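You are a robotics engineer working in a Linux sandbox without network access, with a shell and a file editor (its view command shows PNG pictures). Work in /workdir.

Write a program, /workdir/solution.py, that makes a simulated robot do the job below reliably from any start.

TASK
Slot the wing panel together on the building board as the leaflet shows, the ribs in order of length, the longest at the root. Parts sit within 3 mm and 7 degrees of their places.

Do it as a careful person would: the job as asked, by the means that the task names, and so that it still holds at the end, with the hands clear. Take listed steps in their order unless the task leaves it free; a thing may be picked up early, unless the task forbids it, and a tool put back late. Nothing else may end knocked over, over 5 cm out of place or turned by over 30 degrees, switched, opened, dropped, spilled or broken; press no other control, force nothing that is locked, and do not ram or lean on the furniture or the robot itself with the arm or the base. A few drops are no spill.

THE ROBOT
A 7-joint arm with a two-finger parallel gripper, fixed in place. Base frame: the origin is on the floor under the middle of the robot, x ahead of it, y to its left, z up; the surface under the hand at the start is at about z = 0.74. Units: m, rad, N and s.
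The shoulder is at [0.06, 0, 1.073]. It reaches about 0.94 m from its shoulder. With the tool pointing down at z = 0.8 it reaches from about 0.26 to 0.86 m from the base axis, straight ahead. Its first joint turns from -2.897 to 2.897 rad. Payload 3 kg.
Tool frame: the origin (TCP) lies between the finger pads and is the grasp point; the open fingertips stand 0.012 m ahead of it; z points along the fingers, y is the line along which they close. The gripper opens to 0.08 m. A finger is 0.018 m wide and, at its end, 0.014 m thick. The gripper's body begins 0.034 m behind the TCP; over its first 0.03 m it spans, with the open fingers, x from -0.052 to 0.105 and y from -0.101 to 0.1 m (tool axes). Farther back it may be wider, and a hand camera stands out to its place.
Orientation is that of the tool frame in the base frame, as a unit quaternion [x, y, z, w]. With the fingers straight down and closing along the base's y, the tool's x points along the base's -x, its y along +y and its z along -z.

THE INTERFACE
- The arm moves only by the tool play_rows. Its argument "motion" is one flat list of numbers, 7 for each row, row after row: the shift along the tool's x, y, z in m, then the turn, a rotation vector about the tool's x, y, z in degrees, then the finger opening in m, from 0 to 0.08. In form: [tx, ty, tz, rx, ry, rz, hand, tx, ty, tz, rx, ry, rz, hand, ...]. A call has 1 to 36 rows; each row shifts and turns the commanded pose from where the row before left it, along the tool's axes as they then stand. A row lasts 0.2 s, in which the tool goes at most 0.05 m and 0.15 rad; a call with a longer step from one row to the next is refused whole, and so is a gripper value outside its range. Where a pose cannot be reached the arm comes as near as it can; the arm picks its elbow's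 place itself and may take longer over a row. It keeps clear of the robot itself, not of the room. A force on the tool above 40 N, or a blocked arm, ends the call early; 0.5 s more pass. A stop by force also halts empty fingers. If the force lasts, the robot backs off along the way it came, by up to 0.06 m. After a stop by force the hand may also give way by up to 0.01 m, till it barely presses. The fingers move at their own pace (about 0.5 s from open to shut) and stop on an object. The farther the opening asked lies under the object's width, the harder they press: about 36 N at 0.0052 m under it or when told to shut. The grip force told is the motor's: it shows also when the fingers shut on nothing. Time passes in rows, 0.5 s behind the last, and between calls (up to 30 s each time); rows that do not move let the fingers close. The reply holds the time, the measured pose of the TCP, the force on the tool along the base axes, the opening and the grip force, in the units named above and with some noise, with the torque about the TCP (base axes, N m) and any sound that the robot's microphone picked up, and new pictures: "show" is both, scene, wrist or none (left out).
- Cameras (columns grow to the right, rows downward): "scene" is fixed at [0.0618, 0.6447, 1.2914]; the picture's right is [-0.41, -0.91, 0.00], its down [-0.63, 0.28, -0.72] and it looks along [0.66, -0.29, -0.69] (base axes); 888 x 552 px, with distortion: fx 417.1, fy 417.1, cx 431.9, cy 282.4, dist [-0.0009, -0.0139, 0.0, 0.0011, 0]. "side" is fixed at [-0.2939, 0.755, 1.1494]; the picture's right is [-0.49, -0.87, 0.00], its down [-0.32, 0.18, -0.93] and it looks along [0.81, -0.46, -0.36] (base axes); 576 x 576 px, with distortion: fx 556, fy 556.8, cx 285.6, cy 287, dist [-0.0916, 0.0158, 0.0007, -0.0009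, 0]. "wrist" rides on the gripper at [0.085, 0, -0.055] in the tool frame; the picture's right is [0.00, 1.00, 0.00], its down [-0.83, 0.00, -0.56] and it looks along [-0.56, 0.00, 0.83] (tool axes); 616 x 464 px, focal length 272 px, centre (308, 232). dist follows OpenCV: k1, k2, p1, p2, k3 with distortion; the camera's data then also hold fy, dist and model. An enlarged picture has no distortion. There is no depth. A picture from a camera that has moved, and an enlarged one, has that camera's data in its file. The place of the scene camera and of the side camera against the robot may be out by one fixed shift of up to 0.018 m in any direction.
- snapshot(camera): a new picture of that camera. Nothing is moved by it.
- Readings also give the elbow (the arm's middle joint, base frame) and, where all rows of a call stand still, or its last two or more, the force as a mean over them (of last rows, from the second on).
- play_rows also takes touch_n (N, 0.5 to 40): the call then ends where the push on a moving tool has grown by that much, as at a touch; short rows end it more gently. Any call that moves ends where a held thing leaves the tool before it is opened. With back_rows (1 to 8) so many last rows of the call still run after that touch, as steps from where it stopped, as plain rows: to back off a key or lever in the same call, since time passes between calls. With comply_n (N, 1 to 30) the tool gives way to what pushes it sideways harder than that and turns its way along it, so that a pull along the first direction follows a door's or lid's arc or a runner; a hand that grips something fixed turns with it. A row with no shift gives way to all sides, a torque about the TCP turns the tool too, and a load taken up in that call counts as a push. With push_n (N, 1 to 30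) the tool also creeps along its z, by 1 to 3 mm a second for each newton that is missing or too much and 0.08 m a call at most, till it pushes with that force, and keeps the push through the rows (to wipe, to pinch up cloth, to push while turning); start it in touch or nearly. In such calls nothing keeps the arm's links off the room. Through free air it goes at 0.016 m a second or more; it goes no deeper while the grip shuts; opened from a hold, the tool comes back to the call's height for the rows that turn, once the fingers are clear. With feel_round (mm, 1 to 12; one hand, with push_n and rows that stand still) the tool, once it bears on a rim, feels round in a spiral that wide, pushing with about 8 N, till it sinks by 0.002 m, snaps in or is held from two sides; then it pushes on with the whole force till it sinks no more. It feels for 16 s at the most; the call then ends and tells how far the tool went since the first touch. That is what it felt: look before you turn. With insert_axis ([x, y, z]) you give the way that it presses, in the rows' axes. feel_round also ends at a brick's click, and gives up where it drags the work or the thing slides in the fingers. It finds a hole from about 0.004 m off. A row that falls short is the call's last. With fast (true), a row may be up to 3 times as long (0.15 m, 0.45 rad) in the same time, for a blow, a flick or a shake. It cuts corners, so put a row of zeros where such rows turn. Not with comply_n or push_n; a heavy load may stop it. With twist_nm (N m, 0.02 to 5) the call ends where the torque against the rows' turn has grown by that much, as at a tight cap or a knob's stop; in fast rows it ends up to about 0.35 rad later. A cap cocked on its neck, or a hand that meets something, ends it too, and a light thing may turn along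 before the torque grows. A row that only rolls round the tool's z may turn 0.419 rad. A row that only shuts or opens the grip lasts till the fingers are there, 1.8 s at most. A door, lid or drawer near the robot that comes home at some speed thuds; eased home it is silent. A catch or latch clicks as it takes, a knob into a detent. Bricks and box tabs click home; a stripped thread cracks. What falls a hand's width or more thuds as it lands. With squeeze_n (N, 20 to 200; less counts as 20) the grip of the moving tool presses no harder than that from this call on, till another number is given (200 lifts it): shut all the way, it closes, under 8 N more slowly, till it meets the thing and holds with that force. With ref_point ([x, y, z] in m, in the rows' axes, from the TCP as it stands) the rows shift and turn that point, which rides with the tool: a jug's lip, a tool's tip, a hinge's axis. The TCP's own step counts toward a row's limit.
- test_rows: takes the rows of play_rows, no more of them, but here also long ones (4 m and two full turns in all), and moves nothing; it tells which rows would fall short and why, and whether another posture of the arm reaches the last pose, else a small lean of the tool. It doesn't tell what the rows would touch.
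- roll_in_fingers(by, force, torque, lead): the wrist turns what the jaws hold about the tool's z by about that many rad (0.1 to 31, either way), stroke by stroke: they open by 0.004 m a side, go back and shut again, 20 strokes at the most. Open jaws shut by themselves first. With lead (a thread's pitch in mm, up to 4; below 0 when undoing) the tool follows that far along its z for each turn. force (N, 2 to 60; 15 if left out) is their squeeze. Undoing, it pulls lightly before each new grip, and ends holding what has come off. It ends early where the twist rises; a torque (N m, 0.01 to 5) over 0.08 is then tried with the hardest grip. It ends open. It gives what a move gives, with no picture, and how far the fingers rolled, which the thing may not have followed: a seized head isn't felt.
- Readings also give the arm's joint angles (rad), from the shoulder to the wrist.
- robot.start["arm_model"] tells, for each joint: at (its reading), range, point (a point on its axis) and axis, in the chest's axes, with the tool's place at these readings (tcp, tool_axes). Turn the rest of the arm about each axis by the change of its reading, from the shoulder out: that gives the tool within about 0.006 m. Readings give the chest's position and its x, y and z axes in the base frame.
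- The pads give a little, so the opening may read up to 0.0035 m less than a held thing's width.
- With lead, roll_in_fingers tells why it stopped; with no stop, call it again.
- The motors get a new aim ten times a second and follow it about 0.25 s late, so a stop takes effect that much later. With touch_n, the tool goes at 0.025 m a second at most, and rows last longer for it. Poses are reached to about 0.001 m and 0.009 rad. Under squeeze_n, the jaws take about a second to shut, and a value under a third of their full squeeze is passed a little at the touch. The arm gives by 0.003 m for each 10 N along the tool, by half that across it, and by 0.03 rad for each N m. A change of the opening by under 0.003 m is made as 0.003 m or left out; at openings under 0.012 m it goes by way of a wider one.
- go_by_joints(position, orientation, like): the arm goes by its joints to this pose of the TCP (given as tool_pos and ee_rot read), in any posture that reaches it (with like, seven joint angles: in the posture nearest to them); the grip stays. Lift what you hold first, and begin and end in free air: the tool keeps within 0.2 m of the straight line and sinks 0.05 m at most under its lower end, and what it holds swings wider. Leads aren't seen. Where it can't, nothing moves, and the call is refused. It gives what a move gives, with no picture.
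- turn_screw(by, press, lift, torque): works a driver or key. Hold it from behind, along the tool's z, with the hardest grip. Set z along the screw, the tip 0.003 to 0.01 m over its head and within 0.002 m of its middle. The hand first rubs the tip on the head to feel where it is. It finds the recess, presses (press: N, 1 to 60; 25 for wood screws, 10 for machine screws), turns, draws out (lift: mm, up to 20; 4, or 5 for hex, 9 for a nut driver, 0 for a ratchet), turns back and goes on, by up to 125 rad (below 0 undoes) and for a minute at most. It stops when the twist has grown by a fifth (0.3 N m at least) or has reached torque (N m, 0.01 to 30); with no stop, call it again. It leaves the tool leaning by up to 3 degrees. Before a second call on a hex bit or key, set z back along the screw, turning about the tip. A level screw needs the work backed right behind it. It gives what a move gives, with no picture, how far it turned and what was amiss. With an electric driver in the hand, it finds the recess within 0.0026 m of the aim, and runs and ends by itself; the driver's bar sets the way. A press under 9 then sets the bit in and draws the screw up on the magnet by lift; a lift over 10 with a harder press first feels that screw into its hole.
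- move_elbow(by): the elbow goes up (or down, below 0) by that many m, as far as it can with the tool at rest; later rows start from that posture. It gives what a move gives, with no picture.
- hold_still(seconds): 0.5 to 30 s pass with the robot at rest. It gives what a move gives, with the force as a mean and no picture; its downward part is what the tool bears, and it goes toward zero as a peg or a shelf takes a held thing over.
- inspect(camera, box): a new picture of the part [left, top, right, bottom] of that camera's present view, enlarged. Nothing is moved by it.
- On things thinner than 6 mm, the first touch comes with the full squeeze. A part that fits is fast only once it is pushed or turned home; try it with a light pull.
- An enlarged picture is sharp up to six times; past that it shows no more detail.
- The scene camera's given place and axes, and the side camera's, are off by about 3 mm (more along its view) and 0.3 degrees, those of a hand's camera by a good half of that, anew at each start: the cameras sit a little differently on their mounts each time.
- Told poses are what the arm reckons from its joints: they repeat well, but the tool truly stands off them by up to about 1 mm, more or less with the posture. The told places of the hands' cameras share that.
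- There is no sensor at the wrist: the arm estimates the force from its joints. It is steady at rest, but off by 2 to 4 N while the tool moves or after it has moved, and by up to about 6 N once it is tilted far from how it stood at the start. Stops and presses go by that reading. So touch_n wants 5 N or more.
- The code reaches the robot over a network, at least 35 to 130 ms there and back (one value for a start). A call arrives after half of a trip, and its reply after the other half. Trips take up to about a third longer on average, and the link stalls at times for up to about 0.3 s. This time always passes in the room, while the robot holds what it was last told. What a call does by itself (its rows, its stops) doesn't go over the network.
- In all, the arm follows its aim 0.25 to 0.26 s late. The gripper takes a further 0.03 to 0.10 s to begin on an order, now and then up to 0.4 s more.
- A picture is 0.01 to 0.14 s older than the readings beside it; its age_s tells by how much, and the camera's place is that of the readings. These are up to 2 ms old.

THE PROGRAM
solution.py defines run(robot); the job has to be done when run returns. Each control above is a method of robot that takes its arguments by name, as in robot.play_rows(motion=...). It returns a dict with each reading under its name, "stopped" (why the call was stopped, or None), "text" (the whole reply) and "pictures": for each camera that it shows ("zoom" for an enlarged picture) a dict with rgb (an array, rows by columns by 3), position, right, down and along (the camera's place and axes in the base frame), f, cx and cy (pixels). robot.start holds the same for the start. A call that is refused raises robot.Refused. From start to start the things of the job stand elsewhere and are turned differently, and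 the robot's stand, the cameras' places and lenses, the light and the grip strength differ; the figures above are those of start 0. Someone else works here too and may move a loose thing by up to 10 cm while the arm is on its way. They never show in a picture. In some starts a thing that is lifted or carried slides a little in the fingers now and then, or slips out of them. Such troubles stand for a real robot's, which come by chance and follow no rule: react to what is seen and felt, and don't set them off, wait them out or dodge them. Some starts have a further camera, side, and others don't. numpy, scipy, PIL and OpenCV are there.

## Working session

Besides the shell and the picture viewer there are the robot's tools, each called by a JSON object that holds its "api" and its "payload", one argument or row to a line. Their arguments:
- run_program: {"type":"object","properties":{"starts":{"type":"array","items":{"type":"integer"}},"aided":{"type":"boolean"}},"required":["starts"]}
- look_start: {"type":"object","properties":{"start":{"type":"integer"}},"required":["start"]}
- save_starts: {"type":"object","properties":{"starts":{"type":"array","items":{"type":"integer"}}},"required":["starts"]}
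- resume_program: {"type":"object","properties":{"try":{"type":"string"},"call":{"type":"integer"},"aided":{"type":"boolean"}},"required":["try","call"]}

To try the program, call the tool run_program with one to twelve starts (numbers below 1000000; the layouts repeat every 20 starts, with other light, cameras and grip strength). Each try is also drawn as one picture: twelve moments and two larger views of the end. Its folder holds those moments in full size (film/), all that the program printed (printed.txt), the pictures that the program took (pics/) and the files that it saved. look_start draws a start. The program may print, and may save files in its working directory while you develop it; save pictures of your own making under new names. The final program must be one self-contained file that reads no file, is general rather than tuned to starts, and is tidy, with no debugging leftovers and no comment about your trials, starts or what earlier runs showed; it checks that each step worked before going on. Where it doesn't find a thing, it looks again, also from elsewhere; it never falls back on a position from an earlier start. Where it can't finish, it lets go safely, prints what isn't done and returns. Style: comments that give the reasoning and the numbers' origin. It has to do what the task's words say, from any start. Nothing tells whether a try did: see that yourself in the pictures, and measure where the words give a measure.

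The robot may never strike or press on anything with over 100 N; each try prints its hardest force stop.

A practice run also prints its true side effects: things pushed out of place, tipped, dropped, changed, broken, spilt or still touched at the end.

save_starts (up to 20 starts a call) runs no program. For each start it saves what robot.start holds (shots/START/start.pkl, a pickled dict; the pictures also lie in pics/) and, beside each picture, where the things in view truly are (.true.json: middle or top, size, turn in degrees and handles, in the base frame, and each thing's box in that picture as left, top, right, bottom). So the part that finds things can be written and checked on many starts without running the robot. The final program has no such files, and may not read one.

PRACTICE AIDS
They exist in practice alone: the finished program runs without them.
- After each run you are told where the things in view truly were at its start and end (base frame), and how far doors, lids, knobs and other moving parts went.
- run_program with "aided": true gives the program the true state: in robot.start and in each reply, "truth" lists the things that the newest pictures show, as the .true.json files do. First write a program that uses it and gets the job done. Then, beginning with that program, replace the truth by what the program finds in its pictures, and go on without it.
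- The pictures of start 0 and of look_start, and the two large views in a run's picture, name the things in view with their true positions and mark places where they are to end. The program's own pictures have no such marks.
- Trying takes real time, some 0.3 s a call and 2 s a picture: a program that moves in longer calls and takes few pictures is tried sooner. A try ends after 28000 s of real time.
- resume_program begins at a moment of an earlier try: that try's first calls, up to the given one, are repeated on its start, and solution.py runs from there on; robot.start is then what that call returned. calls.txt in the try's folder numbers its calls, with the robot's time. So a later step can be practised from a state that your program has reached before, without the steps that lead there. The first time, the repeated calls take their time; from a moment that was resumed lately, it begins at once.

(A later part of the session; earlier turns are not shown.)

```bash
cd /workdir && ls && ls src dev runs && wc -l src/*.py && cat dev/build.sh && cat src/a_base.py src/b_view.py
```

```text
dev
pics
runs
shots
solution.py
src
start0
dev:
ba.py
base1.py
baselib.py
build.sh
collect.py
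data.py
e1.py
e2.py
explib.py
fits.pkl
hull.py
mont.py
new.py
offline.py
parts.py
rep.py
truthlib.py
vis.py
wrap.py

runs:
002_start12
003_start12
004_start12
005_start12
006_start12
007_start12
008_start0
008_start1
008_start2
008_start3
008_start4
008_start5
008_start7
008_start8
009_start10
009_start11
009_start13
009_start14
009_start15
009_start16
009_start17
009_start18
009_start19
009_start20
009_start6
009_start9
010_start21
010_start26
010_start32
010_start34
011_start21
012_start22
012_start23
012_start24
012_start25
012_start26
012_start27
012_start28
012_start29
012_start30
012_start32
012_start34
012_start35

src:
a_base.py
b_view.py
c_shape.py
d_arm.py
e_parts.py
f_job.py
  106 src/a_base.py
  186 src/b_view.py
  269 src/c_shape.py
  128 src/d_arm.py
  135 src/e_parts.py
  404 src/f_job.py
 1228 total
#!/bin/sh
cd /workdir
if [ "$1" = final ]; then cat src/*.py > solution.py; else cat src/*.py dev/wrap.py $1 > solution.py; fi
python3 -c "import solution" && wc -l solution.py; rm -rf __pycache__
import cv2
import numpy as np
from scipy.optimize import least_squares
from scipy.spatial.transform import Rotation

TABLE = -10.0
BOARD_HEIGHT = 750.0


def pose(place=(0, 0, 0), yaw=0.0, pitch=0.0, roll=0.0):
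    """A 4 x 4 pose from a place and angles about z, y and x."""
    matrix = np.eye(4)
    matrix[:3, :3] = Rotation.from_euler('ZYX', [yaw, pitch, roll], degrees=True).as_matrix()
    matrix[:3, 3] = place
    return matrix


def nudge(step):
    """A 4 x 4 pose from a shift (mm) and a rotation vector (rad)."""
    matrix = np.eye(4)
    matrix[:3, :3] = Rotation.from_rotvec(step[3:6]).as_matrix()
    matrix[:3, 3] = step[:3]
    return matrix


def shifted(matrix, by):
    matrix = matrix.copy()
    matrix[:3, 3] += by
    return matrix


def raised(matrix, by):
    return shifted(matrix, (0, 0, by))


def apply(matrix, points):
    return np.asarray(points, float) @ matrix[:3, :3].T + matrix[:3, 3]


def unit(vectors):
    return vectors / np.maximum(np.linalg.norm(vectors, axis=-1, keepdims=True), 1e-9)


def direction(angle):
    return np.array([np.cos(np.radians(angle)), np.sin(np.radians(angle)), 0.0])


def bearing(vector):
    return np.degrees(np.arctan2(vector[1], vector[0]))


def lattice(xs, ys, zs):
    return np.stack(np.meshgrid(xs, ys, zs, indexing='ij'), -1).reshape(-1, 3).astype(float)


def spaced(low, high, step):
    return np.linspace(low, high, max(2, int(np.ceil((high - low) / step)) + 1))


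inv = np.linalg.inv
norm = np.linalg.norm


class Box:
    """An upright or posed box, as an obstacle."""

    def __init__(self, x0, x1, y0, y1, z0, z1, at=None):
        self.limits = (x0, x1, y0, y1, z0, z1)
        self.low, self.high = np.array([x0, y0, z0], float), np.array([x1, y1, z1], float)
        self.at = np.eye(4) if at is None else at

    def placed(self, at):
        return Box(*self.limits, at @ self.at)

    def corners(self):
        return apply(self.at, lattice(*zip(self.low, self.high)))

    def skin(self, step):
        """Points on the faces, at most step apart."""
        points = lattice(*(spaced(a, b, step) for a, b in zip(self.low, self.high)))
        return apply(self.at, points[((points == self.low) | (points == self.high)).any(1)])

    def distance(self, points):
        """Signed distance of each point, negative inside."""
        local = (points - self.at[:3, 3]) @ self.at[:3, :3]
        out = np.maximum(self.low - local, local - self.high)
        return norm(np.maximum(out, 0), axis=-1) + np.minimum(out.max(-1), 0)

    def hides(self, eye, points):
        """Whether the line of sight from the eye to each point passes through the box."""
        start = (eye - self.at[:3, 3]) @ self.at[:3, :3]
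        rays = (points - eye) @ self.at[:3, :3] + 1e-9
        a, b = (self.low - start) / rays, (self.high - start) / rays
        return np.maximum(np.minimum(a, b).max(-1), 0) < np.minimum(np.maximum(a, b).min(-1), 1)


BOARD = Box(-190, 190, -59.5, 139.5, TABLE, 0)
TIP = 11.0
FINGER = 14.8


def finger_boxes(opening):
    """The two fingers in the tool frame: the pad section, then two steps for the flaring stem."""
    steps = ((9, FINGER, -7, TIP), (10, 22, -18, -7), (10, 33, -34, -18))
    return [Box(-half, half, opening / 2, opening / 2 + thick, back, front, pose(yaw=side))
            for side in (0, 180) for half, thick, back, front in steps]


class View:
    """One picture with its camera; self.at is the camera's pose in the board frame."""

    def __init__(self, picture, tool_place=None):
        self.rgb = picture['rgb']
        self.focal = picture['f']
        self.centre = np.array([picture['cx'], picture['cy']]) - 0.5
        self.told = pose(1000 * np.array(picture['position']))
        axes = np.column_stack([picture['right'], picture['down'], picture['along']])
        self.told[:3, :3] = Rotation.from_matrix(axes).as_matrix()
        self.tool_place = tool_place
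        self.at = self.told
        self.fingers = []
        self.colours = self.tensor = self.grain = None

    def prepare(self, white, tool, opening):
        """Works out colours and edges, and notes where the fingers block the view."""
        logs = np.log(self.rgb.astype(np.float32) / white.astype(np.float32) + 12)
        red, green, blue = cv2.split(cv2.GaussianBlur(logs, (0, 0), 0.8))
        self.colours = cv2.merge([red - green, blue - green, green - np.float32(np.log(200))])
        soft = cv2.GaussianBlur(logs, (0, 0), 0.9)
        right, down = (cv2.Scharr(soft, -1, *order, scale=1 / 32) for order in ((1, 0), (0, 1)))
        self.tensor = np.dstack([(right * right).sum(2), (right * down).sum(2), (down * down).sum(2)])
        self.grain = 0.012 + 1.5 * np.sqrt(np.median(self.tensor[::4, ::4, 0] + self.tensor[::4, ::4, 2]))
        self.fingers = [box.placed(tool) for box in finger_boxes(opening)]

    def edge_strength(self, tensor, normal):
        """How much more the colour changes along this picture direction than across it, in grains."""
        u, v = normal[..., 0], normal[..., 1]
        along = tensor[..., 0] * u * u + 2 * tensor[..., 1] * u * v + tensor[..., 2] * v * v
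        return np.sqrt(np.maximum(3 * along - 2 * (tensor[..., 0] + tensor[..., 2]), 0)) / self.grain

    def sees(self, points, blockers=()):
        clear = self.inside(self.project(points))
        for box in [*self.fingers, *blockers]:
            clear &= ~box.hides(self.place, points)
        return clear

    @property
    def place(self):
        return self.at[:3, 3]

    def project(self, points):
        local = (points - self.place) @ self.at[:3, :3]
        return local[..., :2] / np.maximum(local[..., 2:], 1) * self.focal + self.centre

    def back(self, pixels, height):
        """Where the rays of these pixels meet a level plane."""
        rays = np.c_[(pixels - self.centre) / self.focal, np.ones(len(pixels))] @ self.at[:3, :3].T
        return self.place + rays * ((height - self.place[2]) / rays[:, 2:])

    def inside(self, pixels, border=2):
        return ((pixels >= border) & (pixels < np.array(self.rgb.shape[1::-1]) - 1 - border)).all(-1)


def sample(image, pixels):
    pixels = pixels.astype(np.float32)
    return cv2.remap(image, pixels[..., 0], pixels[..., 1], cv2.INTER_LINEAR)


RIB_LINES = (-148.6, -99.0, -49.4, 0.2, 49.8, 99.1, 148.8)
PLAN = np.array([(0, x, y) for k, x in enumerate(RIB_LINES) for y in range(-34, 104 - 7 * k, 4)
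                 if min(abs(y), abs(y - 36)) > 5]
                + [(1, x, y) for y in (0.6, 35.9, -40.4) for x in range(-110, 110, 5)
                   if abs((x + 25) % 50 - 25) > 6])


def printed_lines(view, reach):
    """The rows of PLAN whose line shows within reach mm of where it is expected, and its pixels there."""
    points = np.c_[PLAN[:, 1:], np.zeros(len(PLAN))]
    across = np.eye(3)[PLAN[:, 0].astype(int)]
    offsets = np.linspace(-reach, reach, 41)
    pixels = view.project(points[:, None] + offsets[:, None] * across[:, None])
    red = sample(view.rgb[..., 0].astype(np.float32), pixels)
    left, right = red[:, :3].mean(1), red[:, -3:].mean(1)
    ink = 1 - red / np.maximum(np.linspace(left, right, 41).T, 1)
    good = view.inside(pixels).all(1) & (np.abs(left - right) < 0.05 * (left + right)) & (ink.max(1) > 0.15)
    ink = np.maximum(ink - 0.3 * ink.max(1, keepdims=True), 0)
    ink /= np.maximum(ink.sum(1, keepdims=True), 1e-9)
    middle = ink @ offsets
    good &= np.sqrt((ink * (offsets - middle[:, None]) ** 2).sum(1)) < 1.2
    return PLAN[good], view.project(points + middle[:, None] * across)[good]


def line_errors(view, lines, pixels):
    rows, axis = np.arange(len(lines)), lines[:, 0].astype(int)
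    return view.back(pixels, 0)[rows, axis] - lines[rows, 1 + axis]


class Mount:
    """How the hand camera really sits, and with that the pose of each of its pictures."""

    def __init__(self, on_tool):
        self.on_tool = on_tool
        self.correction = np.eye(4)
        self.lean = np.eye(3)
        self.white = np.ones(3)

    def camera(self, view):
        matrix = np.eye(4)
        matrix[:3, :3] = self.lean @ view.told[:3, :3]
        matrix[:3, 3] = view.tool_place - matrix[:3, :3] @ inv(self.on_tool)[:3, 3]
        return matrix @ self.correction

    def calibrate(self, views, board):
        """Fits the mount and the board's pose to the printed lines; returns that pose and the rms misfit."""
        spread = np.r_[[3] * 3, [0.005] * 3, [0.0015] * 3, 100, 100, 20, 1,
                       np.tile([0.2] * 3 + [0.0005] * 3, len(views))]

        def place(x):
            self.correction, self.lean = nudge(x[:6]), Rotation.from_rotvec(x[6:9]).as_matrix()
            moved = board @ pose(x[9:12], np.degrees(x[12]))
            for view, own in zip(views, x[13:].reshape(-1, 6)):
                view.at = inv(moved) @ self.camera(view) @ nudge(own)
            return moved

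        def errors(x):
            place(x)
            return np.concatenate([line_errors(view, *lines) for view, lines in zip(views, found)])

        x = np.zeros(len(spread))
        for reach in (8, 5, 3):
            place(x)
            found = [printed_lines(view, reach) for view in views]
            x = least_squares(lambda x: np.r_[errors(x) / 0.5, x / spread], x, loss='soft_l1',
                              x_scale=np.minimum(spread, 1), max_nfev=15).x
        good = np.sum(np.abs(errors(x)) < 0.5)
        blank = lattice((-125, -75, -25, 25, 75, 125), (-25, 18, 75), [0])[:, None]
        seen = np.vstack([sample(view.rgb, view.project(blank))[:, 0] for view in views]).astype(float)
        seen = seen[(seen.min(1) > 60) & (seen.max(1) < 250)]
        if len(seen):
            self.white = np.median(seen / seen[:, 1:2], axis=0)
        return place(x), good


def from_above(view, image, xs, ys, height):
    """A map of the view laid onto a level plane, with x down its rows and y along them."""
    return sample(np.float32(image), view.project(lattice(xs, ys, [height])).reshape(len(xs), len(ys), 2))


def paper(view):
    """Where the picture is white: even the weakest colour is near its brightest."""
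    weakest = cv2.blur(view.rgb.min(2), (3, 3))
    return weakest > 0.68 * np.percentile(weakest, 98)


def rough_board(views, shoulder):
    """The pose in the base frame of the best white rectangle of the board's size with green mat round it."""
    xs, ys = np.arange(-500, 1100, 4), np.arange(-1100, 1100, 4)
    white = sum(from_above(view, paper(view), xs, ys, BOARD_HEIGHT) for view in views)
    green = sum(from_above(view, view.rgb[..., 1] > 1.15 * view.rgb[..., 0], xs, ys, BOARD_HEIGHT) for view in views)
    middle, half = (BOARD.low + BOARD.high) / 2, (BOARD.high - BOARD.low) / 2
    around = np.arange(-240, 241, 4)
    best, board = -1, None
    for yaw in range(0, 180, 2):
        outside = (np.abs(apply(pose(yaw=-yaw), lattice(around, around, [0]))) - half)[:, :2].max(1)
        outside = outside.reshape(len(around), -1)
        inner, ring = np.float32(outside < 0), np.float32((outside > 0) & (outside < 20))
        scores = cv2.filter2D(white, -1, inner / inner.sum()) * cv2.filter2D(green, -1, ring / ring.sum())
        row, column = np.unravel_index(scores.argmax(), scores.shape)
        if scores.max() > best:
            best, board = scores.max(), pose((xs[row], ys[column], BOARD_HEIGHT), yaw)
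    if apply(inv(board), shoulder)[1] > 0:
        board = board @ pose(yaw=180)
    return board @ pose((0, -middle[1], 0))


def leaflet_foot(view):
    """The middle and direction of the leaflet's lower edge as a pose, or None. That edge stands on the table,
    so it is where the white begins behind the board."""
    xs, ys = np.arange(-400, 400, 2.0), np.arange(170, 480, 1.0)
    white = cv2.erode(from_above(view, paper(view), xs, ys, TABLE), np.ones((1, 7))) > 0.5
    feet = np.c_[xs, ys[white.argmax(1)] - 3][white.any(1)]
    best = feet[:0]
    for slope in np.arange(-0.4, 0.4, 0.01):
        heights = feet[:, 1] - slope * feet[:, 0]
        near = np.abs(heights - heights[:, None]) < 3
        if len(feet) and near.sum(1).max() > len(best):
            best = feet[near[near.sum(1).argmax()]]
    if len(best) < 100:
        return None
    slope, height = np.polyfit(*best.T, 1)
    middle = np.percentile(best[:, 0], (2, 98)).mean()
    return pose((middle, height + slope * middle, TABLE), np.degrees(np.arctan(slope)))
```

```bash
cd /workdir && cat src/c_shape.py src/d_arm.py
```

```text
TONES = {
    'cream': ((0.05, -0.15, -0.3), (0.04, 0.05, 0.55)),
    'brown': ((0.25, -0.22, -1.05), (0.06, 0.12, 0.5)),
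    'red': ((0.63, -0.13, -1.1), (0.13, 0.08, 0.55)),
    'black': ((0.0, 0.0, -1.3), (0.07, 0.12, 0.5)),
    'ply': ((0.14, -0.27, -0.92), (0.05, 0.08, 0.5)),
    'burnt': ((0.24, -0.19, -1.1), (0.05, 0.05, 0.45)),
    'navy': ((-0.18, 0.17, -1.3), (0.16, 0.1, 0.45)),
    'white': ((0.0, 0.01, 0.0), (0.04, 0.05, 0.45))}


def likeness(colours, tone):
    middle, spread = np.float32(TONES[tone])
    return np.exp(-0.5 * (((colours - middle) / spread) ** 2).sum(-1))


class Shape:
    """A part as samples of its edges and faces. Its x runs along it, y across its thickness, z up."""

    def __init__(self, *plates, solids=()):
        edges, spots = [], []
        for plate in plates:
            self.add_plate(edges, spots, *plate)
        self.points, self.tangents, self.normals, self.convex, self.weights = map(np.array, zip(*edges))
        self.spots, self.spot_normals, self.spot_tones = map(np.array, zip(*spots))
        self.solids = solids
        low, high = self.points.min(0), self.points.max(0)
        self.box = Box(low[0], high[0], low[1], high[1], low[2], high[2])
        self.middle = (low + high) / 2
        self.radius = norm(high - low) / 2
        self.step = min(np.degrees(2 / self.radius), 10)
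        self.crosswise = np.abs(self.tangents[:, 0]) < 0.7
        crosswise_share = self.weights @ self.crosswise / self.weights.sum()
        self.telling = self.weights * np.where(self.crosswise, max(1, 0.25 / crosswise_share), 1)
        self.spot_weights = np.array([1 / np.sum(self.spot_tones == tone) for tone in self.spot_tones])

    @staticmethod
    def add_plate(edges, spots, loops, thickness, face, rim, step):
        """A plate cut to an outline (x, z; anticlockwise) with holes (clockwise)."""
        across = np.array([0.0, 1, 0])
        for loop in loops:
            corners = np.insert(np.array(loop, float), 1, 0, axis=1)
            runs = np.roll(corners, -1, 0) - corners
            outward = np.cross(across, unit(runs))
            for corner, run, normal, before in zip(corners, runs, outward, np.roll(outward, 1, 0)):
                count = int(np.ceil(norm(run) / (step if norm(run) > 20 else min(step, 4))))
                for point in corner + np.outer((np.arange(count) + 0.5) / count, run):
                    weight = min(norm(run) / count, 4)
                    edges += [(point + side * thickness / 2, unit(run), (normal, side), True, weight)
                              for side in (across, -across)]
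                    if norm(run) > 2.5 and loop is loops[0]:
                        spots.append((point, normal, rim))
                if normal @ before < 0.87 and loop is loops[0]:
                    count = max(2, int(thickness / 2.5))
                    edges += [(corner + y * across, across, (normal, before), run @ before < 0, thickness / count)
                              for y in ((np.arange(count) + 0.5) / count - 0.5) * 0.7 * thickness]
        outlines = [np.array(loop, np.float32) for loop in loops]
        (x0, z0), (x1, z1) = outlines[0].min(0), outlines[0].max(0)
        for x, _, z in lattice(spaced(x0 + 2, x1 - 2, 2 * step), [0], spaced(z0, z1, 7)[:-1] + min(3, (z1 - z0) / 2)):
            depths = [cv2.pointPolygonTest(outline, (x, z), True) for outline in outlines]
            if min([depths[0]] + [-depth for depth in depths[1:]]) > 1.8:
                spots += [((x, side[1] * thickness / 2, z), side, face) for side in (across, -across)]

    def unhidden(self, points, view, at, blockers, anywhere):
        eye = apply(inv(at), view.place)
        clear = np.ones(len(points), bool) if anywhere else view.sees(apply(at, points), blockers)
        for solid in self.solids:
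            clear &= ~solid.hides(eye, points)
        return clear, unit(eye - points)

    def shown_edges(self, view, at, blockers=(), anywhere=False):
        clear, to_eye = self.unhidden(self.points, view, at, blockers, anywhere)
        facing = (self.normals * to_eye[:, None]).sum(2) > 0.03
        return clear & np.where(self.convex, facing.any(1), facing.all(1))

    def shown_spots(self, view, at, blockers=(), anywhere=False):
        clear, to_eye = self.unhidden(self.spots, view, at, blockers, anywhere)
        return clear & ((self.spot_normals * to_eye).sum(1) > 0.3)


def rectangle(x0, x1, z0, z1):
    return [(x0, z0), (x1, z0), (x1, z1), (x0, z1)]


def strip_shape(width, height, tone):
    return Shape(([rectangle(-165, 165, 0, height)], width, tone, tone, 8))


def spar_shape(height, floor, tone):
    outline = [(-165, 0), (165, 0), (165, height)]
    notches = [(x, 1.85, floor) for x in range(-150, 151, 50)] + [(-75, 7.15, 11), (75, 7.15, 11)]
    for x, half, low in sorted(notches, reverse=True):
        side = [(half + 1.3, height), (half, height - 2), (half, low)]
        outline += [(x + dx, z) for dx, z in side] + [(x - dx, z) for dx, z in side[::-1]]
    return Shape(([outline + [(-165, height)]], 3, tone, tone, 8))


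def rib_height(x, tail):
    return 27 - 19 * (x / tail) ** 1.7


def rib_shape(tail):
    outline = [(-41.7, 0)]
    for x, depth in ((0, 9.2), (36, 7.2)):
        outline += [(x - 3, 0), (x - 1.85, 1.8), (x - 1.85, depth), (x + 1.85, depth), (x + 1.85, 1.8), (x + 3, 0)]
    outline += [(tail, 0)] + [(x, rib_height(x, tail)) for x in spaced(4.5, tail, 9)[::-1]]
    outline += [(3.35, 25.4), (3.35, 21.2), (-3.35, 21.2), (-3.35, 25.4), (-4.5, 26.8), (-12, 25.6), (-17, 24.2),
                (-22, 22.3), (-27, 19.6), (-30, 17.2), (-31.7, 14), (-31.7, 4), (-41.7, 4)]
    holes = [(-17, 12.1, 5.4), (18, 13.2, 7.5)]
    holes += [(x, rib_height(x, tail) / 2 - 0.15, 0.27 * rib_height(x, tail)) for x in (51, 68, 85) if x < tail - 10]
    angles = np.radians(np.arange(0, -360, -30))
    rings = [np.c_[x + r * 1.03 * np.cos(angles), z + r * 1.03 * np.sin(angles)] for x, z, r in holes]
    return Shape(([outline, *rings], 3, 'ply', 'burnt', 4))


def servo_shape():
    half = [(14, 0), (14, 10), (21, 10), (21, 12), (14, 12), (14, 24)]
    return Shape(([half + [(-x, z) for x, z in half[::-1]]], 13, 'navy', 'navy', 2.5),
                 ([rectangle(-2, 16, 27.8, 29.6)], 5, 'white', 'white', 2.5),
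                 solids=[Box(-13.7, 13.7, -6.2, 6.2, 0.3, 23.7), Box(-20.7, 20.7, -6.2, 6.2, 10.3, 11.7),
                         Box(-1.8, 15.8, -2.3, 2.3, 28, 29.4)])


def edge_offsets(view, shape, at, reach, blockers=()):
    """For each shown edge sample: its point, the way across it, how far off the nearest edge in the picture is,
    and how clear that edge is (0 to 1)."""
    shown = shape.shown_edges(view, at, blockers)
    points, tangents = apply(at, shape.points[shown]), shape.tangents[shown] @ at[:3, :3].T
    across = unit(np.cross(tangents, points - view.place))
    if not len(points):
        return shown, points, across, np.zeros(0), np.zeros(0)
    offsets = np.linspace(-2 * reach, 2 * reach, 25)
    normals = unit(view.project(points + tangents) - view.project(points))[:, None, ::-1] * (1, -1)
    tensor = sample(view.tensor, view.project(points[:, None] + offsets[:, None] * across[:, None]))
    strength = view.edge_strength(tensor, normals)
    before, middle, after = strength[:, :-2], strength[:, 1:-1], strength[:, 2:]
    peaks = offsets[1:-1] + (offsets[1] - offsets[0]) / 2 * (after - before) / np.maximum(2 * middle - before - after, 1e-6)
    clarity = np.where((middle > before) & (middle >= after), middle ** 2 / (middle ** 2 + 1), 0)
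    best = np.arange(len(points)), np.argmax(clarity * np.exp(-0.5 * (peaks / reach) ** 2), axis=1)
    return shown, points, across, np.where(clarity[best] > 0, peaks[best], 0), clarity[best]


def refine(shape, views, at, spread, reaches=(1.5, 1.2, 1.0, 0.8, 0.6, 0.5, 0.4), blockers=()):
    """Moves the shape onto the edges in the pictures. spread tells how far it may be from the given pose: along
    its x, y and z (mm) and about them (degrees)."""
    stiffness = 1 / np.r_[spread[:3], np.radians(spread[3:])] ** 2
    centre = pose(shape.middle)
    moved = np.zeros(6)
    for reach in reaches:
        normal, pull = np.diag(stiffness), -stiffness * moved
        for view in views:
            shown, points, across, offsets, clarity = edge_offsets(view, shape, at, reach, blockers)
            weights = shape.weights[shown] * clarity ** 2 * np.exp(-0.5 * (offsets / reach) ** 2) / (0.1 + reach ** 2)
            across = across @ at[:3, :3]
            slopes = np.c_[across, np.cross(shape.points[shown] - shape.middle, across)]
            normal += slopes.T @ (weights[:, None] * slopes)
            pull += slopes.T @ (weights * offsets)
        step = np.linalg.solve(normal, pull)
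        moved += step
        at = at @ centre @ nudge(step) @ inv(centre)
    return at


def agreement(shape, views, at, blockers=(), least=0.7):
    """How well edges and colours in the pictures bear out this pose: two shares from 0 to 1."""
    edges, colours = np.array([0, 1e-9]), np.array([0, 1e-9])
    for view in views:
        shown, _, _, offsets, clarity = edge_offsets(view, shape, at, 0.5, blockers)
        weights = shape.telling[shown]
        due = max(weights.sum(), least * shape.telling @ shape.shown_edges(view, at, anywhere=True))
        edges += weights @ (clarity * np.exp(-0.5 * (offsets / 0.45) ** 2)), due
        shown = shape.shown_spots(view, at, blockers)
        for tone in set(shape.spot_tones[shown]):
            spots = apply(at, shape.spots[shown & (shape.spot_tones == tone)])
            colours += likeness(sample(view.colours, view.project(spots[None])), tone).mean(), 1
    return edges[0] / edges[1], colours[0] / colours[1]


class Sweep:
    """A view's edge and colour maps, laid onto level planes over an area. Moving a shape about in the area then
    only shifts the maps, so that all its places can be scored at once."""

    CELL = 1.5

    def __init__(self, view, area, half, margin):
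        self.view, self.area = view, area
        self.half = np.ceil(np.array(half) / self.CELL).astype(int)
        self.margin = int(margin / self.CELL) + 2
        self.ranges = [self.CELL * np.arange(-n - self.margin, n + self.margin + 1) for n in self.half]
        self.blur = max(0.5, 0.6 * view.focal / norm(view.place - area[:3, 3]))
        self.maps, self.planes, self.layers = {}, {}, {}

    def map(self, kind):
        """kind is a tone, or the direction of an edge's normal in eighths of a half turn."""
        if kind not in self.maps:
            if kind in TONES:
                image = likeness(self.view.colours, kind)
            else:
                strength = self.view.edge_strength(self.view.tensor, np.float32(direction(22.5 * kind)))
                image = strength ** 2 / (strength ** 2 + 2)
            self.maps[kind] = np.uint8(100 * cv2.GaussianBlur(np.float32(image), (0, 0), self.blur))
        return self.maps[kind]

    def layer(self, level, kind):
        if level not in self.planes:
            points = apply(self.area, lattice(*self.ranges, [level * self.CELL]))
            self.planes[level] = np.float32(self.view.project(points)).reshape(len(self.ranges[0]), -1, 2)
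        if (level, kind) not in self.layers:
            self.layers[level, kind] = sample(self.map(kind), self.planes[level])
        return self.layers[level, kind]

    def probes(self, shape, at):
        """Points of the shape, each with the map to look it up in: 100 on edges and 50 on faces, so that colour
        counts half."""
        def some(weights, count):
            return np.searchsorted(np.cumsum(weights), (np.arange(count) + 0.5) / count * weights.sum())

        edges = some(shape.shown_edges(self.view, at, anywhere=True) * shape.telling, 100)
        spots = some(shape.shown_spots(self.view, at, anywhere=True) * shape.spot_weights, 50)
        points = apply(at, shape.points[edges])
        runs = self.view.project(points + shape.tangents[edges] @ at[:3, :3].T) - self.view.project(points)
        kinds = np.rint((bearing(runs.T) + 90) / 22.5).astype(int) % 8
        return np.vstack([shape.points[edges], shape.spots[spots]]), kinds.tolist() + shape.spot_tones[spots].tolist()

    def scores(self, shape, at):
        """The score of the shape at every shift of this pose over the area."""
        points, kinds = self.probes(shape, at)
        rows, columns = 2 * self.half + 1
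        total = np.zeros((rows, columns), np.uint16)
        cells = np.rint(apply(inv(self.area) @ at, points) / self.CELL).astype(int) + (self.margin, self.margin, 0)
        for (row, column, level), kind in zip(cells.tolist(), kinds):
            total += self.layer(level, kind)[row:row + rows, column:column + columns]
        return np.float32(total)

    def scores_of(self, shape, at, poses):
        """The scores of the shape at many poses near this one."""
        points, kinds = self.probes(shape, at)
        pixels = self.view.project(points @ poses[:, :3, :3].transpose(0, 2, 1) + poses[:, None, :3, 3])
        return sum(sample(self.map(kind), pixels[:, [k == kind for k in kinds]]).sum(1) for kind in set(kinds))


def search(shape, sweeps, starts, count):
    """The best few places for a shape in the sweeps' area. Each start is a pose with the shape's middle over the
    area's middle."""
    best = which = 0
    for index, start in enumerate(starts):
        scores = sum(sweep.scores(shape, start) for sweep in sweeps)
        which = np.where(scores > best, index, which)
        best = np.maximum(best, scores)
    peaks = np.argwhere(best == cv2.dilate(best, np.ones((7, 7))))
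    peaks = peaks[np.argsort(-best[tuple(peaks.T)])[:count]]
    area, half = sweeps[0].area, sweeps[0].half
    return [shifted(starts[which[tuple(peak)]], area[:3, :2] @ (Sweep.CELL * (peak - half))) for peak in peaks]


def in_depth(shape, sweeps, at, eye):
    """The best of the poses that look much like this one from the eye: nearer or farther, with the ends swung
    along the line of sight, and rolled."""
    middle = apply(at, shape.middle)
    ray = unit(middle - eye)
    depth, swing, roll = lattice(np.arange(-24, 25, 2), shape.step * np.arange(-14, 15, 1.4), np.arange(-20, 21, 10)).T
    turns = (Rotation.from_rotvec(np.outer(swing, unit(np.cross(ray, at[:3, 0]))), degrees=True)
             * Rotation.from_rotvec(np.outer(roll, at[:3, 0]), degrees=True))
    poses = np.tile(at, (len(depth), 1, 1))
    poses[:, :3, :3] = turns.as_matrix() @ at[:3, :3]
    poses[:, :3, 3] = middle + np.outer(depth, ray) - poses[:, :3, :3] @ shape.middle
    return poses[np.argmax(sum(sweep.scores_of(shape, at, poses) for sweep in sweeps))]


DOWN = pose(pitch=180)
HAND = np.vstack([Box(-52, 35, -101, 101, -110, -34).skin(15), Box(35, 110, -25, 25, -80, -34).skin(15),
                  Box(-60, 60, -60, 60, -300, -110).skin(40)])
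FINGER_SKIN = np.vstack([box.skin(4.5 if box.high[2] > 0 else 7) for box in finger_boxes(0)[:3]])


def tool_pose(place, heading, pitch=0.0, roll=0.0):
    """The tool with its fingers down and its camera looking towards the heading."""
    return pose(place, heading, pitch, roll) @ DOWN


def finger_points(opening):
    one = FINGER_SKIN + (0, opening / 2, 0)
    return np.vstack([one, one * (1, -1, 1)])


def clearance(points, boxes):
    return min((box.distance(points).min() for box in boxes), default=np.inf)


class Arm:
    """Moves the tool to poses given in the board frame."""

    def __init__(self, robot):
        self.robot = robot
        self.reply = robot.start
        self.opening = 80.0
        self.board = np.eye(4)
        self.aim = self.told()
        model = robot.start['arm_model']
        points = 1000 * np.array(model['point'])
        self.shoulder_in_base = 1000 * np.array(robot.start['chest position']) + points[1]
        self.span = norm(points[3] - points[1]) + norm(points[5] - points[3])
        to_wrist = (points[5] - 1000 * np.array(model['tcp']))
        axis = np.array(model['axis'][6])
        self.wrist_back = abs(to_wrist @ axis)
        self.wrist_aside = norm(np.cross(to_wrist, axis))

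    def told(self):
        matrix = pose(1000 * np.array(self.reply['tool_pos']))
        matrix[:3, :3] = Rotation.from_quat(self.reply['ee_rot']).as_matrix()
        return matrix

    @property
    def tool(self):
        return inv(self.board) @ self.told()

    @property
    def shoulder(self):
        return apply(inv(self.board), self.shoulder_in_base)

    @property
    def width(self):
        return 1000 * self.reply['grip_width']

    def numbers(self, tool):
        """Place, heading, pitch and roll, with the heading on the side that the last joint can reach."""
        heading, pitch, roll = Rotation.from_matrix((tool @ DOWN)[:3, :3]).as_euler('ZYX', degrees=True)
        middle = self.easy_heading(tool[:3, 3])
        return np.array([*tool[:3, 3], middle + (heading - middle + 180) % 360 - 180, pitch, roll])

    def easy_heading(self, place):
        return bearing(place - self.shoulder) + 45

    def twist(self, tool):
        return self.numbers(tool)[3] - self.easy_heading(tool[:3, 3])

    def slack(self, tool):
        """How many mm the arm could still stretch at this pose."""
        axis = tool[:3, 2]
        out = tool[:3, 3] - self.wrist_back * axis - self.shoulder
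        return self.span - norm(out - self.wrist_aside * unit(out - axis * (out @ axis)))

    def reaches(self, tool, spare=10):
        wrist = tool[:3, 3] - self.wrist_back * tool[:3, 2]
        return self.slack(tool) > spare and abs(self.twist(tool)) < 150 and norm((wrist - self.shoulder)[:2]) > 250

    def play(self, rows, **options):
        for first in range(0, len(rows), 36):
            motion = [float(value) for row in rows[first:first + 36] for value in row]
            self.reply = self.robot.play_rows(motion=motion, **options)
            if self.reply['stopped']:
                return False
        return True

    def rest(self, count):
        return [[0] * 6 + [self.opening / 1000]] * count

    def path(self, goals, step):
        """Poses from the present aim through the goals, each at most step mm and 7 degrees from the last."""
        poses, start = [], self.numbers(inv(self.board) @ self.aim)
        for goal in map(self.numbers, goals):
            count = int(max(norm(goal[:3] - start[:3]) / step, np.abs(goal[3:] - start[3:]).sum() / 7)) + 1
            poses += [tool_pose(n[:3], *n[3:]) for n in np.linspace(start, goal, count + 1)[1:]]
            start = goal
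        return poses

    def go(self, *goals, step=40.0, still=0, **options):
        """Moves through the goals; False if the move was stopped."""
        rows, last = [], inv(self.board) @ self.aim
        for tool in self.path(goals, step):
            move = inv(last) @ tool
            turn = Rotation.from_matrix(move[:3, :3]).as_rotvec(degrees=True)
            rows.append([*move[:3, 3] / 1000, *turn, self.opening / 1000])
            last = tool
        done = self.play(rows + self.rest(still), **options)
        self.aim = self.board @ last
        done = done and norm(self.tool[:3, 3] - last[:3, 3]) < 4
        self.trim(0.4 if done else 1.0)
        return done

    def trim(self, share):
        error = inv(self.aim) @ self.told()
        self.aim = self.aim @ nudge(share * np.r_[error[:3, 3], Rotation.from_matrix(error[:3, :3]).as_rotvec()])

    def grip(self, opening):
        self.opening = opening
        for _ in range(3):
            if self.play(self.rest(3)):
                return
            self.trim(1.0)

    def raise_elbow(self):
        if abs(self.reply['joint angles'][2]) > 0.25:
            self.reply = self.robot.move_elbow(by=0.2)
            self.trim(1.0)
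```

```bash
cd /workdir && cat src/e_parts.py
```

```text
class Grip:
    """A way to hold a part: the tool's pose in the part's frame, and the width between the pads."""

    def __init__(self, tip, heading, pitch, width, cost, lying=0):
        corner = 9 * abs(np.sin(np.radians(pitch)))
        self.at = pose(roll=-lying) @ raised(tool_pose(tip, heading, pitch), corner) @ pose((0, 0, -TIP))
        self.width = width
        self.cost = cost + abs(pitch) / 8
        self.by_edges = lying != 0


PITCHES = (0, -8, 8, -15, 15, -22, -30, -40)


def face_grips(width, spots, heading=0):
    """Grips at these (x, fingertip height, cost), with the hand either way round and leaning along the pads."""
    return [Grip((x, 0, z), heading + flip, pitch, width, cost)
            for x, z, cost in spots for flip in (0, 180) for pitch in PITCHES]


def edge_grips(spots):
    """Grips on a 3 mm plate that lies on either face, at these (x, the plate's height there, cost)."""
    return [Grip((x, -np.sign(lying) * height / 2, -1), flip, pitch, height, cost, lying)
            for x, height, cost in spots for lying in (90, -90) for flip in (0, 180) for pitch in PITCHES[:5]]


class Part:
    def __init__(self, name, shape, target, grips, side, yaws=(0,), rolls=(0,)):
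        self.name, self.shape, self.target, self.grips, self.side = name, shape, target, grips, side
        self.goals = [target @ pose(yaw=yaw) for yaw in yaws]
        self.rolls = [pose(shape.middle, roll=roll) @ pose(-shape.middle) for roll in rolls]
        self.family = [self]
        self.at = None
        self.dropped = False

    @property
    def middle(self):
        return apply(self.at, self.shape.middle)

    def right_way_up(self, at):
        return max((at @ roll for roll in self.rolls), key=lambda at: at[2, 2])

    def obstacles(self):
        at = self.target if self.seated() else self.at
        return [box.placed(at) for box in self.shape.solids or [self.shape.box]]

    def misfit(self):
        """How far the part is from its place: sideways at its middle, in height at its worst corner, in degrees."""
        if self.at is None:
            return np.full(3, np.inf)
        goal = max(self.goals, key=lambda goal: goal[:3, 0] @ self.at[:3, 0])
        corners = self.shape.box.corners() * (1, 0, 1)
        errors = apply(self.at, corners) - apply(goal, corners)
        angle = Rotation.from_matrix((inv(goal) @ self.at)[:3, :3]).magnitude()
        return np.array([norm(errors.mean(0)[:2]), np.abs(errors[:, 2]).max(), np.degrees(angle)])

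    def seated(self, limits=(1.8, 1.6, 6)):
        return bool((self.misfit() < limits).all())


def kit():
    """The parts in the order of the leaflet's steps."""
    along = [(x, abs(x) / 30) for x in (0, 25, -25, 50, -50, 75, -75)]

    def strip(name, shape, place, yaw, tip, rolls):
        grips = face_grips(2 * shape.box.high[1], [(x, tip, cost) for x, cost in along])
        return Part(name, shape, pose(place, yaw), grips, -1, (0, 180), rolls)

    def spar(name, shape, place, tip):
        spots = [(x, z, cost + extra) for x, cost in along for z, extra in ((tip, 0), (11.5, 6))]
        grips = face_grips(3, spots) + edge_grips([(x, shape.box.high[2], abs(x) / 30) for x in (25, -25, 0, 100, -100)])
        return Part(name, shape, pose(place), grips, -1, (0, 180))

    def rib(k):
        tail = 110.4 - 7.03 * k
        grips = face_grips(3, [(18, 12, 0), (18, 15, 3), (-16, 13, 5), (52, 10, 5)])
        grips += edge_grips([(0, 27, 0), (-14, 26.5, 3)] + [(x, rib_height(x - 9, tail), x / 9) for x in (18, 34, 52)])
        return Part(f'rib {k + 1}', rib_shape(tail), pose((50 * k - 150, 0.2, 0), 90), grips, 1)

    def servo(k):
        grips = face_grips(13, [(0, 14, 0)]) + face_grips(28, [(0, 14, 2), (0, 19, 6)], 90)
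        return Part(f'servo {k + 1}', servo_shape(), pose((150 * k - 75, 18, 1), 90), grips, 0)

    ribs = [rib(k) for k in range(7)]
    for part in ribs:
        part.family = ribs
    return [strip('trailing edge', strip_shape(16, 8, 'cream'), (0, 98.8, 0), -8, 1.5, (0, 180)),
            spar('brown spar', spar_shape(19, 9, 'brown'), (0, 0, 0), 6),
            spar('pale spar', spar_shape(15, 7, 'cream'), (0, 35.9, 0), 5),
            *ribs, servo(0), servo(1),
            strip('leading edge', strip_shape(10, 10, 'red'), (0, -36.6, 3.8), 0, 1, (0, 90, 180, 270)),
            strip('carbon spar', strip_shape(6, 6, 'black'), (0, 0.2, 20.8), 0, 0.3, (0, 90, 180, 270))]


def centred(shape, place, yaw, pitch=0.0, roll=0.0):
    return pose(place, yaw, pitch, roll) @ pose(-shape.middle)


def resting(shape, place, floor, yaw, pitch=0.0, roll=0.0):
    """The shape turned like this, with its middle over the place and its lowest point on the floor."""
    at = centred(shape, (place[0], place[1], 0), yaw, pitch, roll)
    return raised(at, floor - shape.box.placed(at).corners()[:, 2].min())


def fit(shape, views, at):
    """The refined pose and its score; colour counts half, and without it the edges are something else's."""
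    at = refine(shape, views, at, (5, 5, 3, 2, 2, 5))
    edges, colours = agreement(shape, views, at)
    return (edges + colours / 2) * min(1, colours / 0.2), at


def sightings(part, views, poses):
    """(score, pose, part) wherever the part shows near these poses; of the ribs, the length that fits best."""
    found = []
    for start in poses:
        score, at = fit(part.shape, views, start)
        if score > 0.5 and not any(np.abs(at - seen).max() < 0.5 for _, seen, _ in found):
            rivals = [(*fit(other.shape, views, at), other) for other in part.family if other is not part]
            found.append(max([(score, at, part), *rivals], key=lambda sighting: sighting[0]))
    return found


def tumbled(part, sweeps, yaws):
    """Sightings of a part that may lie in any way. Each view alone tells where it could be in that picture; both
    together then tell how far off and how slanted."""
    shape, middle = part.shape, sweeps[0].area[:2, 3]
    starts = [centred(shape, (*middle, height), yaw, pitch * shape.step, roll) for yaw in yaws for height in (-3, 18)
              for pitch in (0, -6, 6) for roll in ((0, 30, -30, 90) if len(part.rolls) > 1 else range(-120, 121, 30))]
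    poses = []
    for sweep in sweeps:
        for at in search(shape, [sweep], starts, 12):
            poses.append(in_depth(shape, sweeps, in_depth(shape, sweeps, at, sweep.view.place), sweep.view.place))
    return sightings(part, [sweep.view for sweep in sweeps], poses)
```

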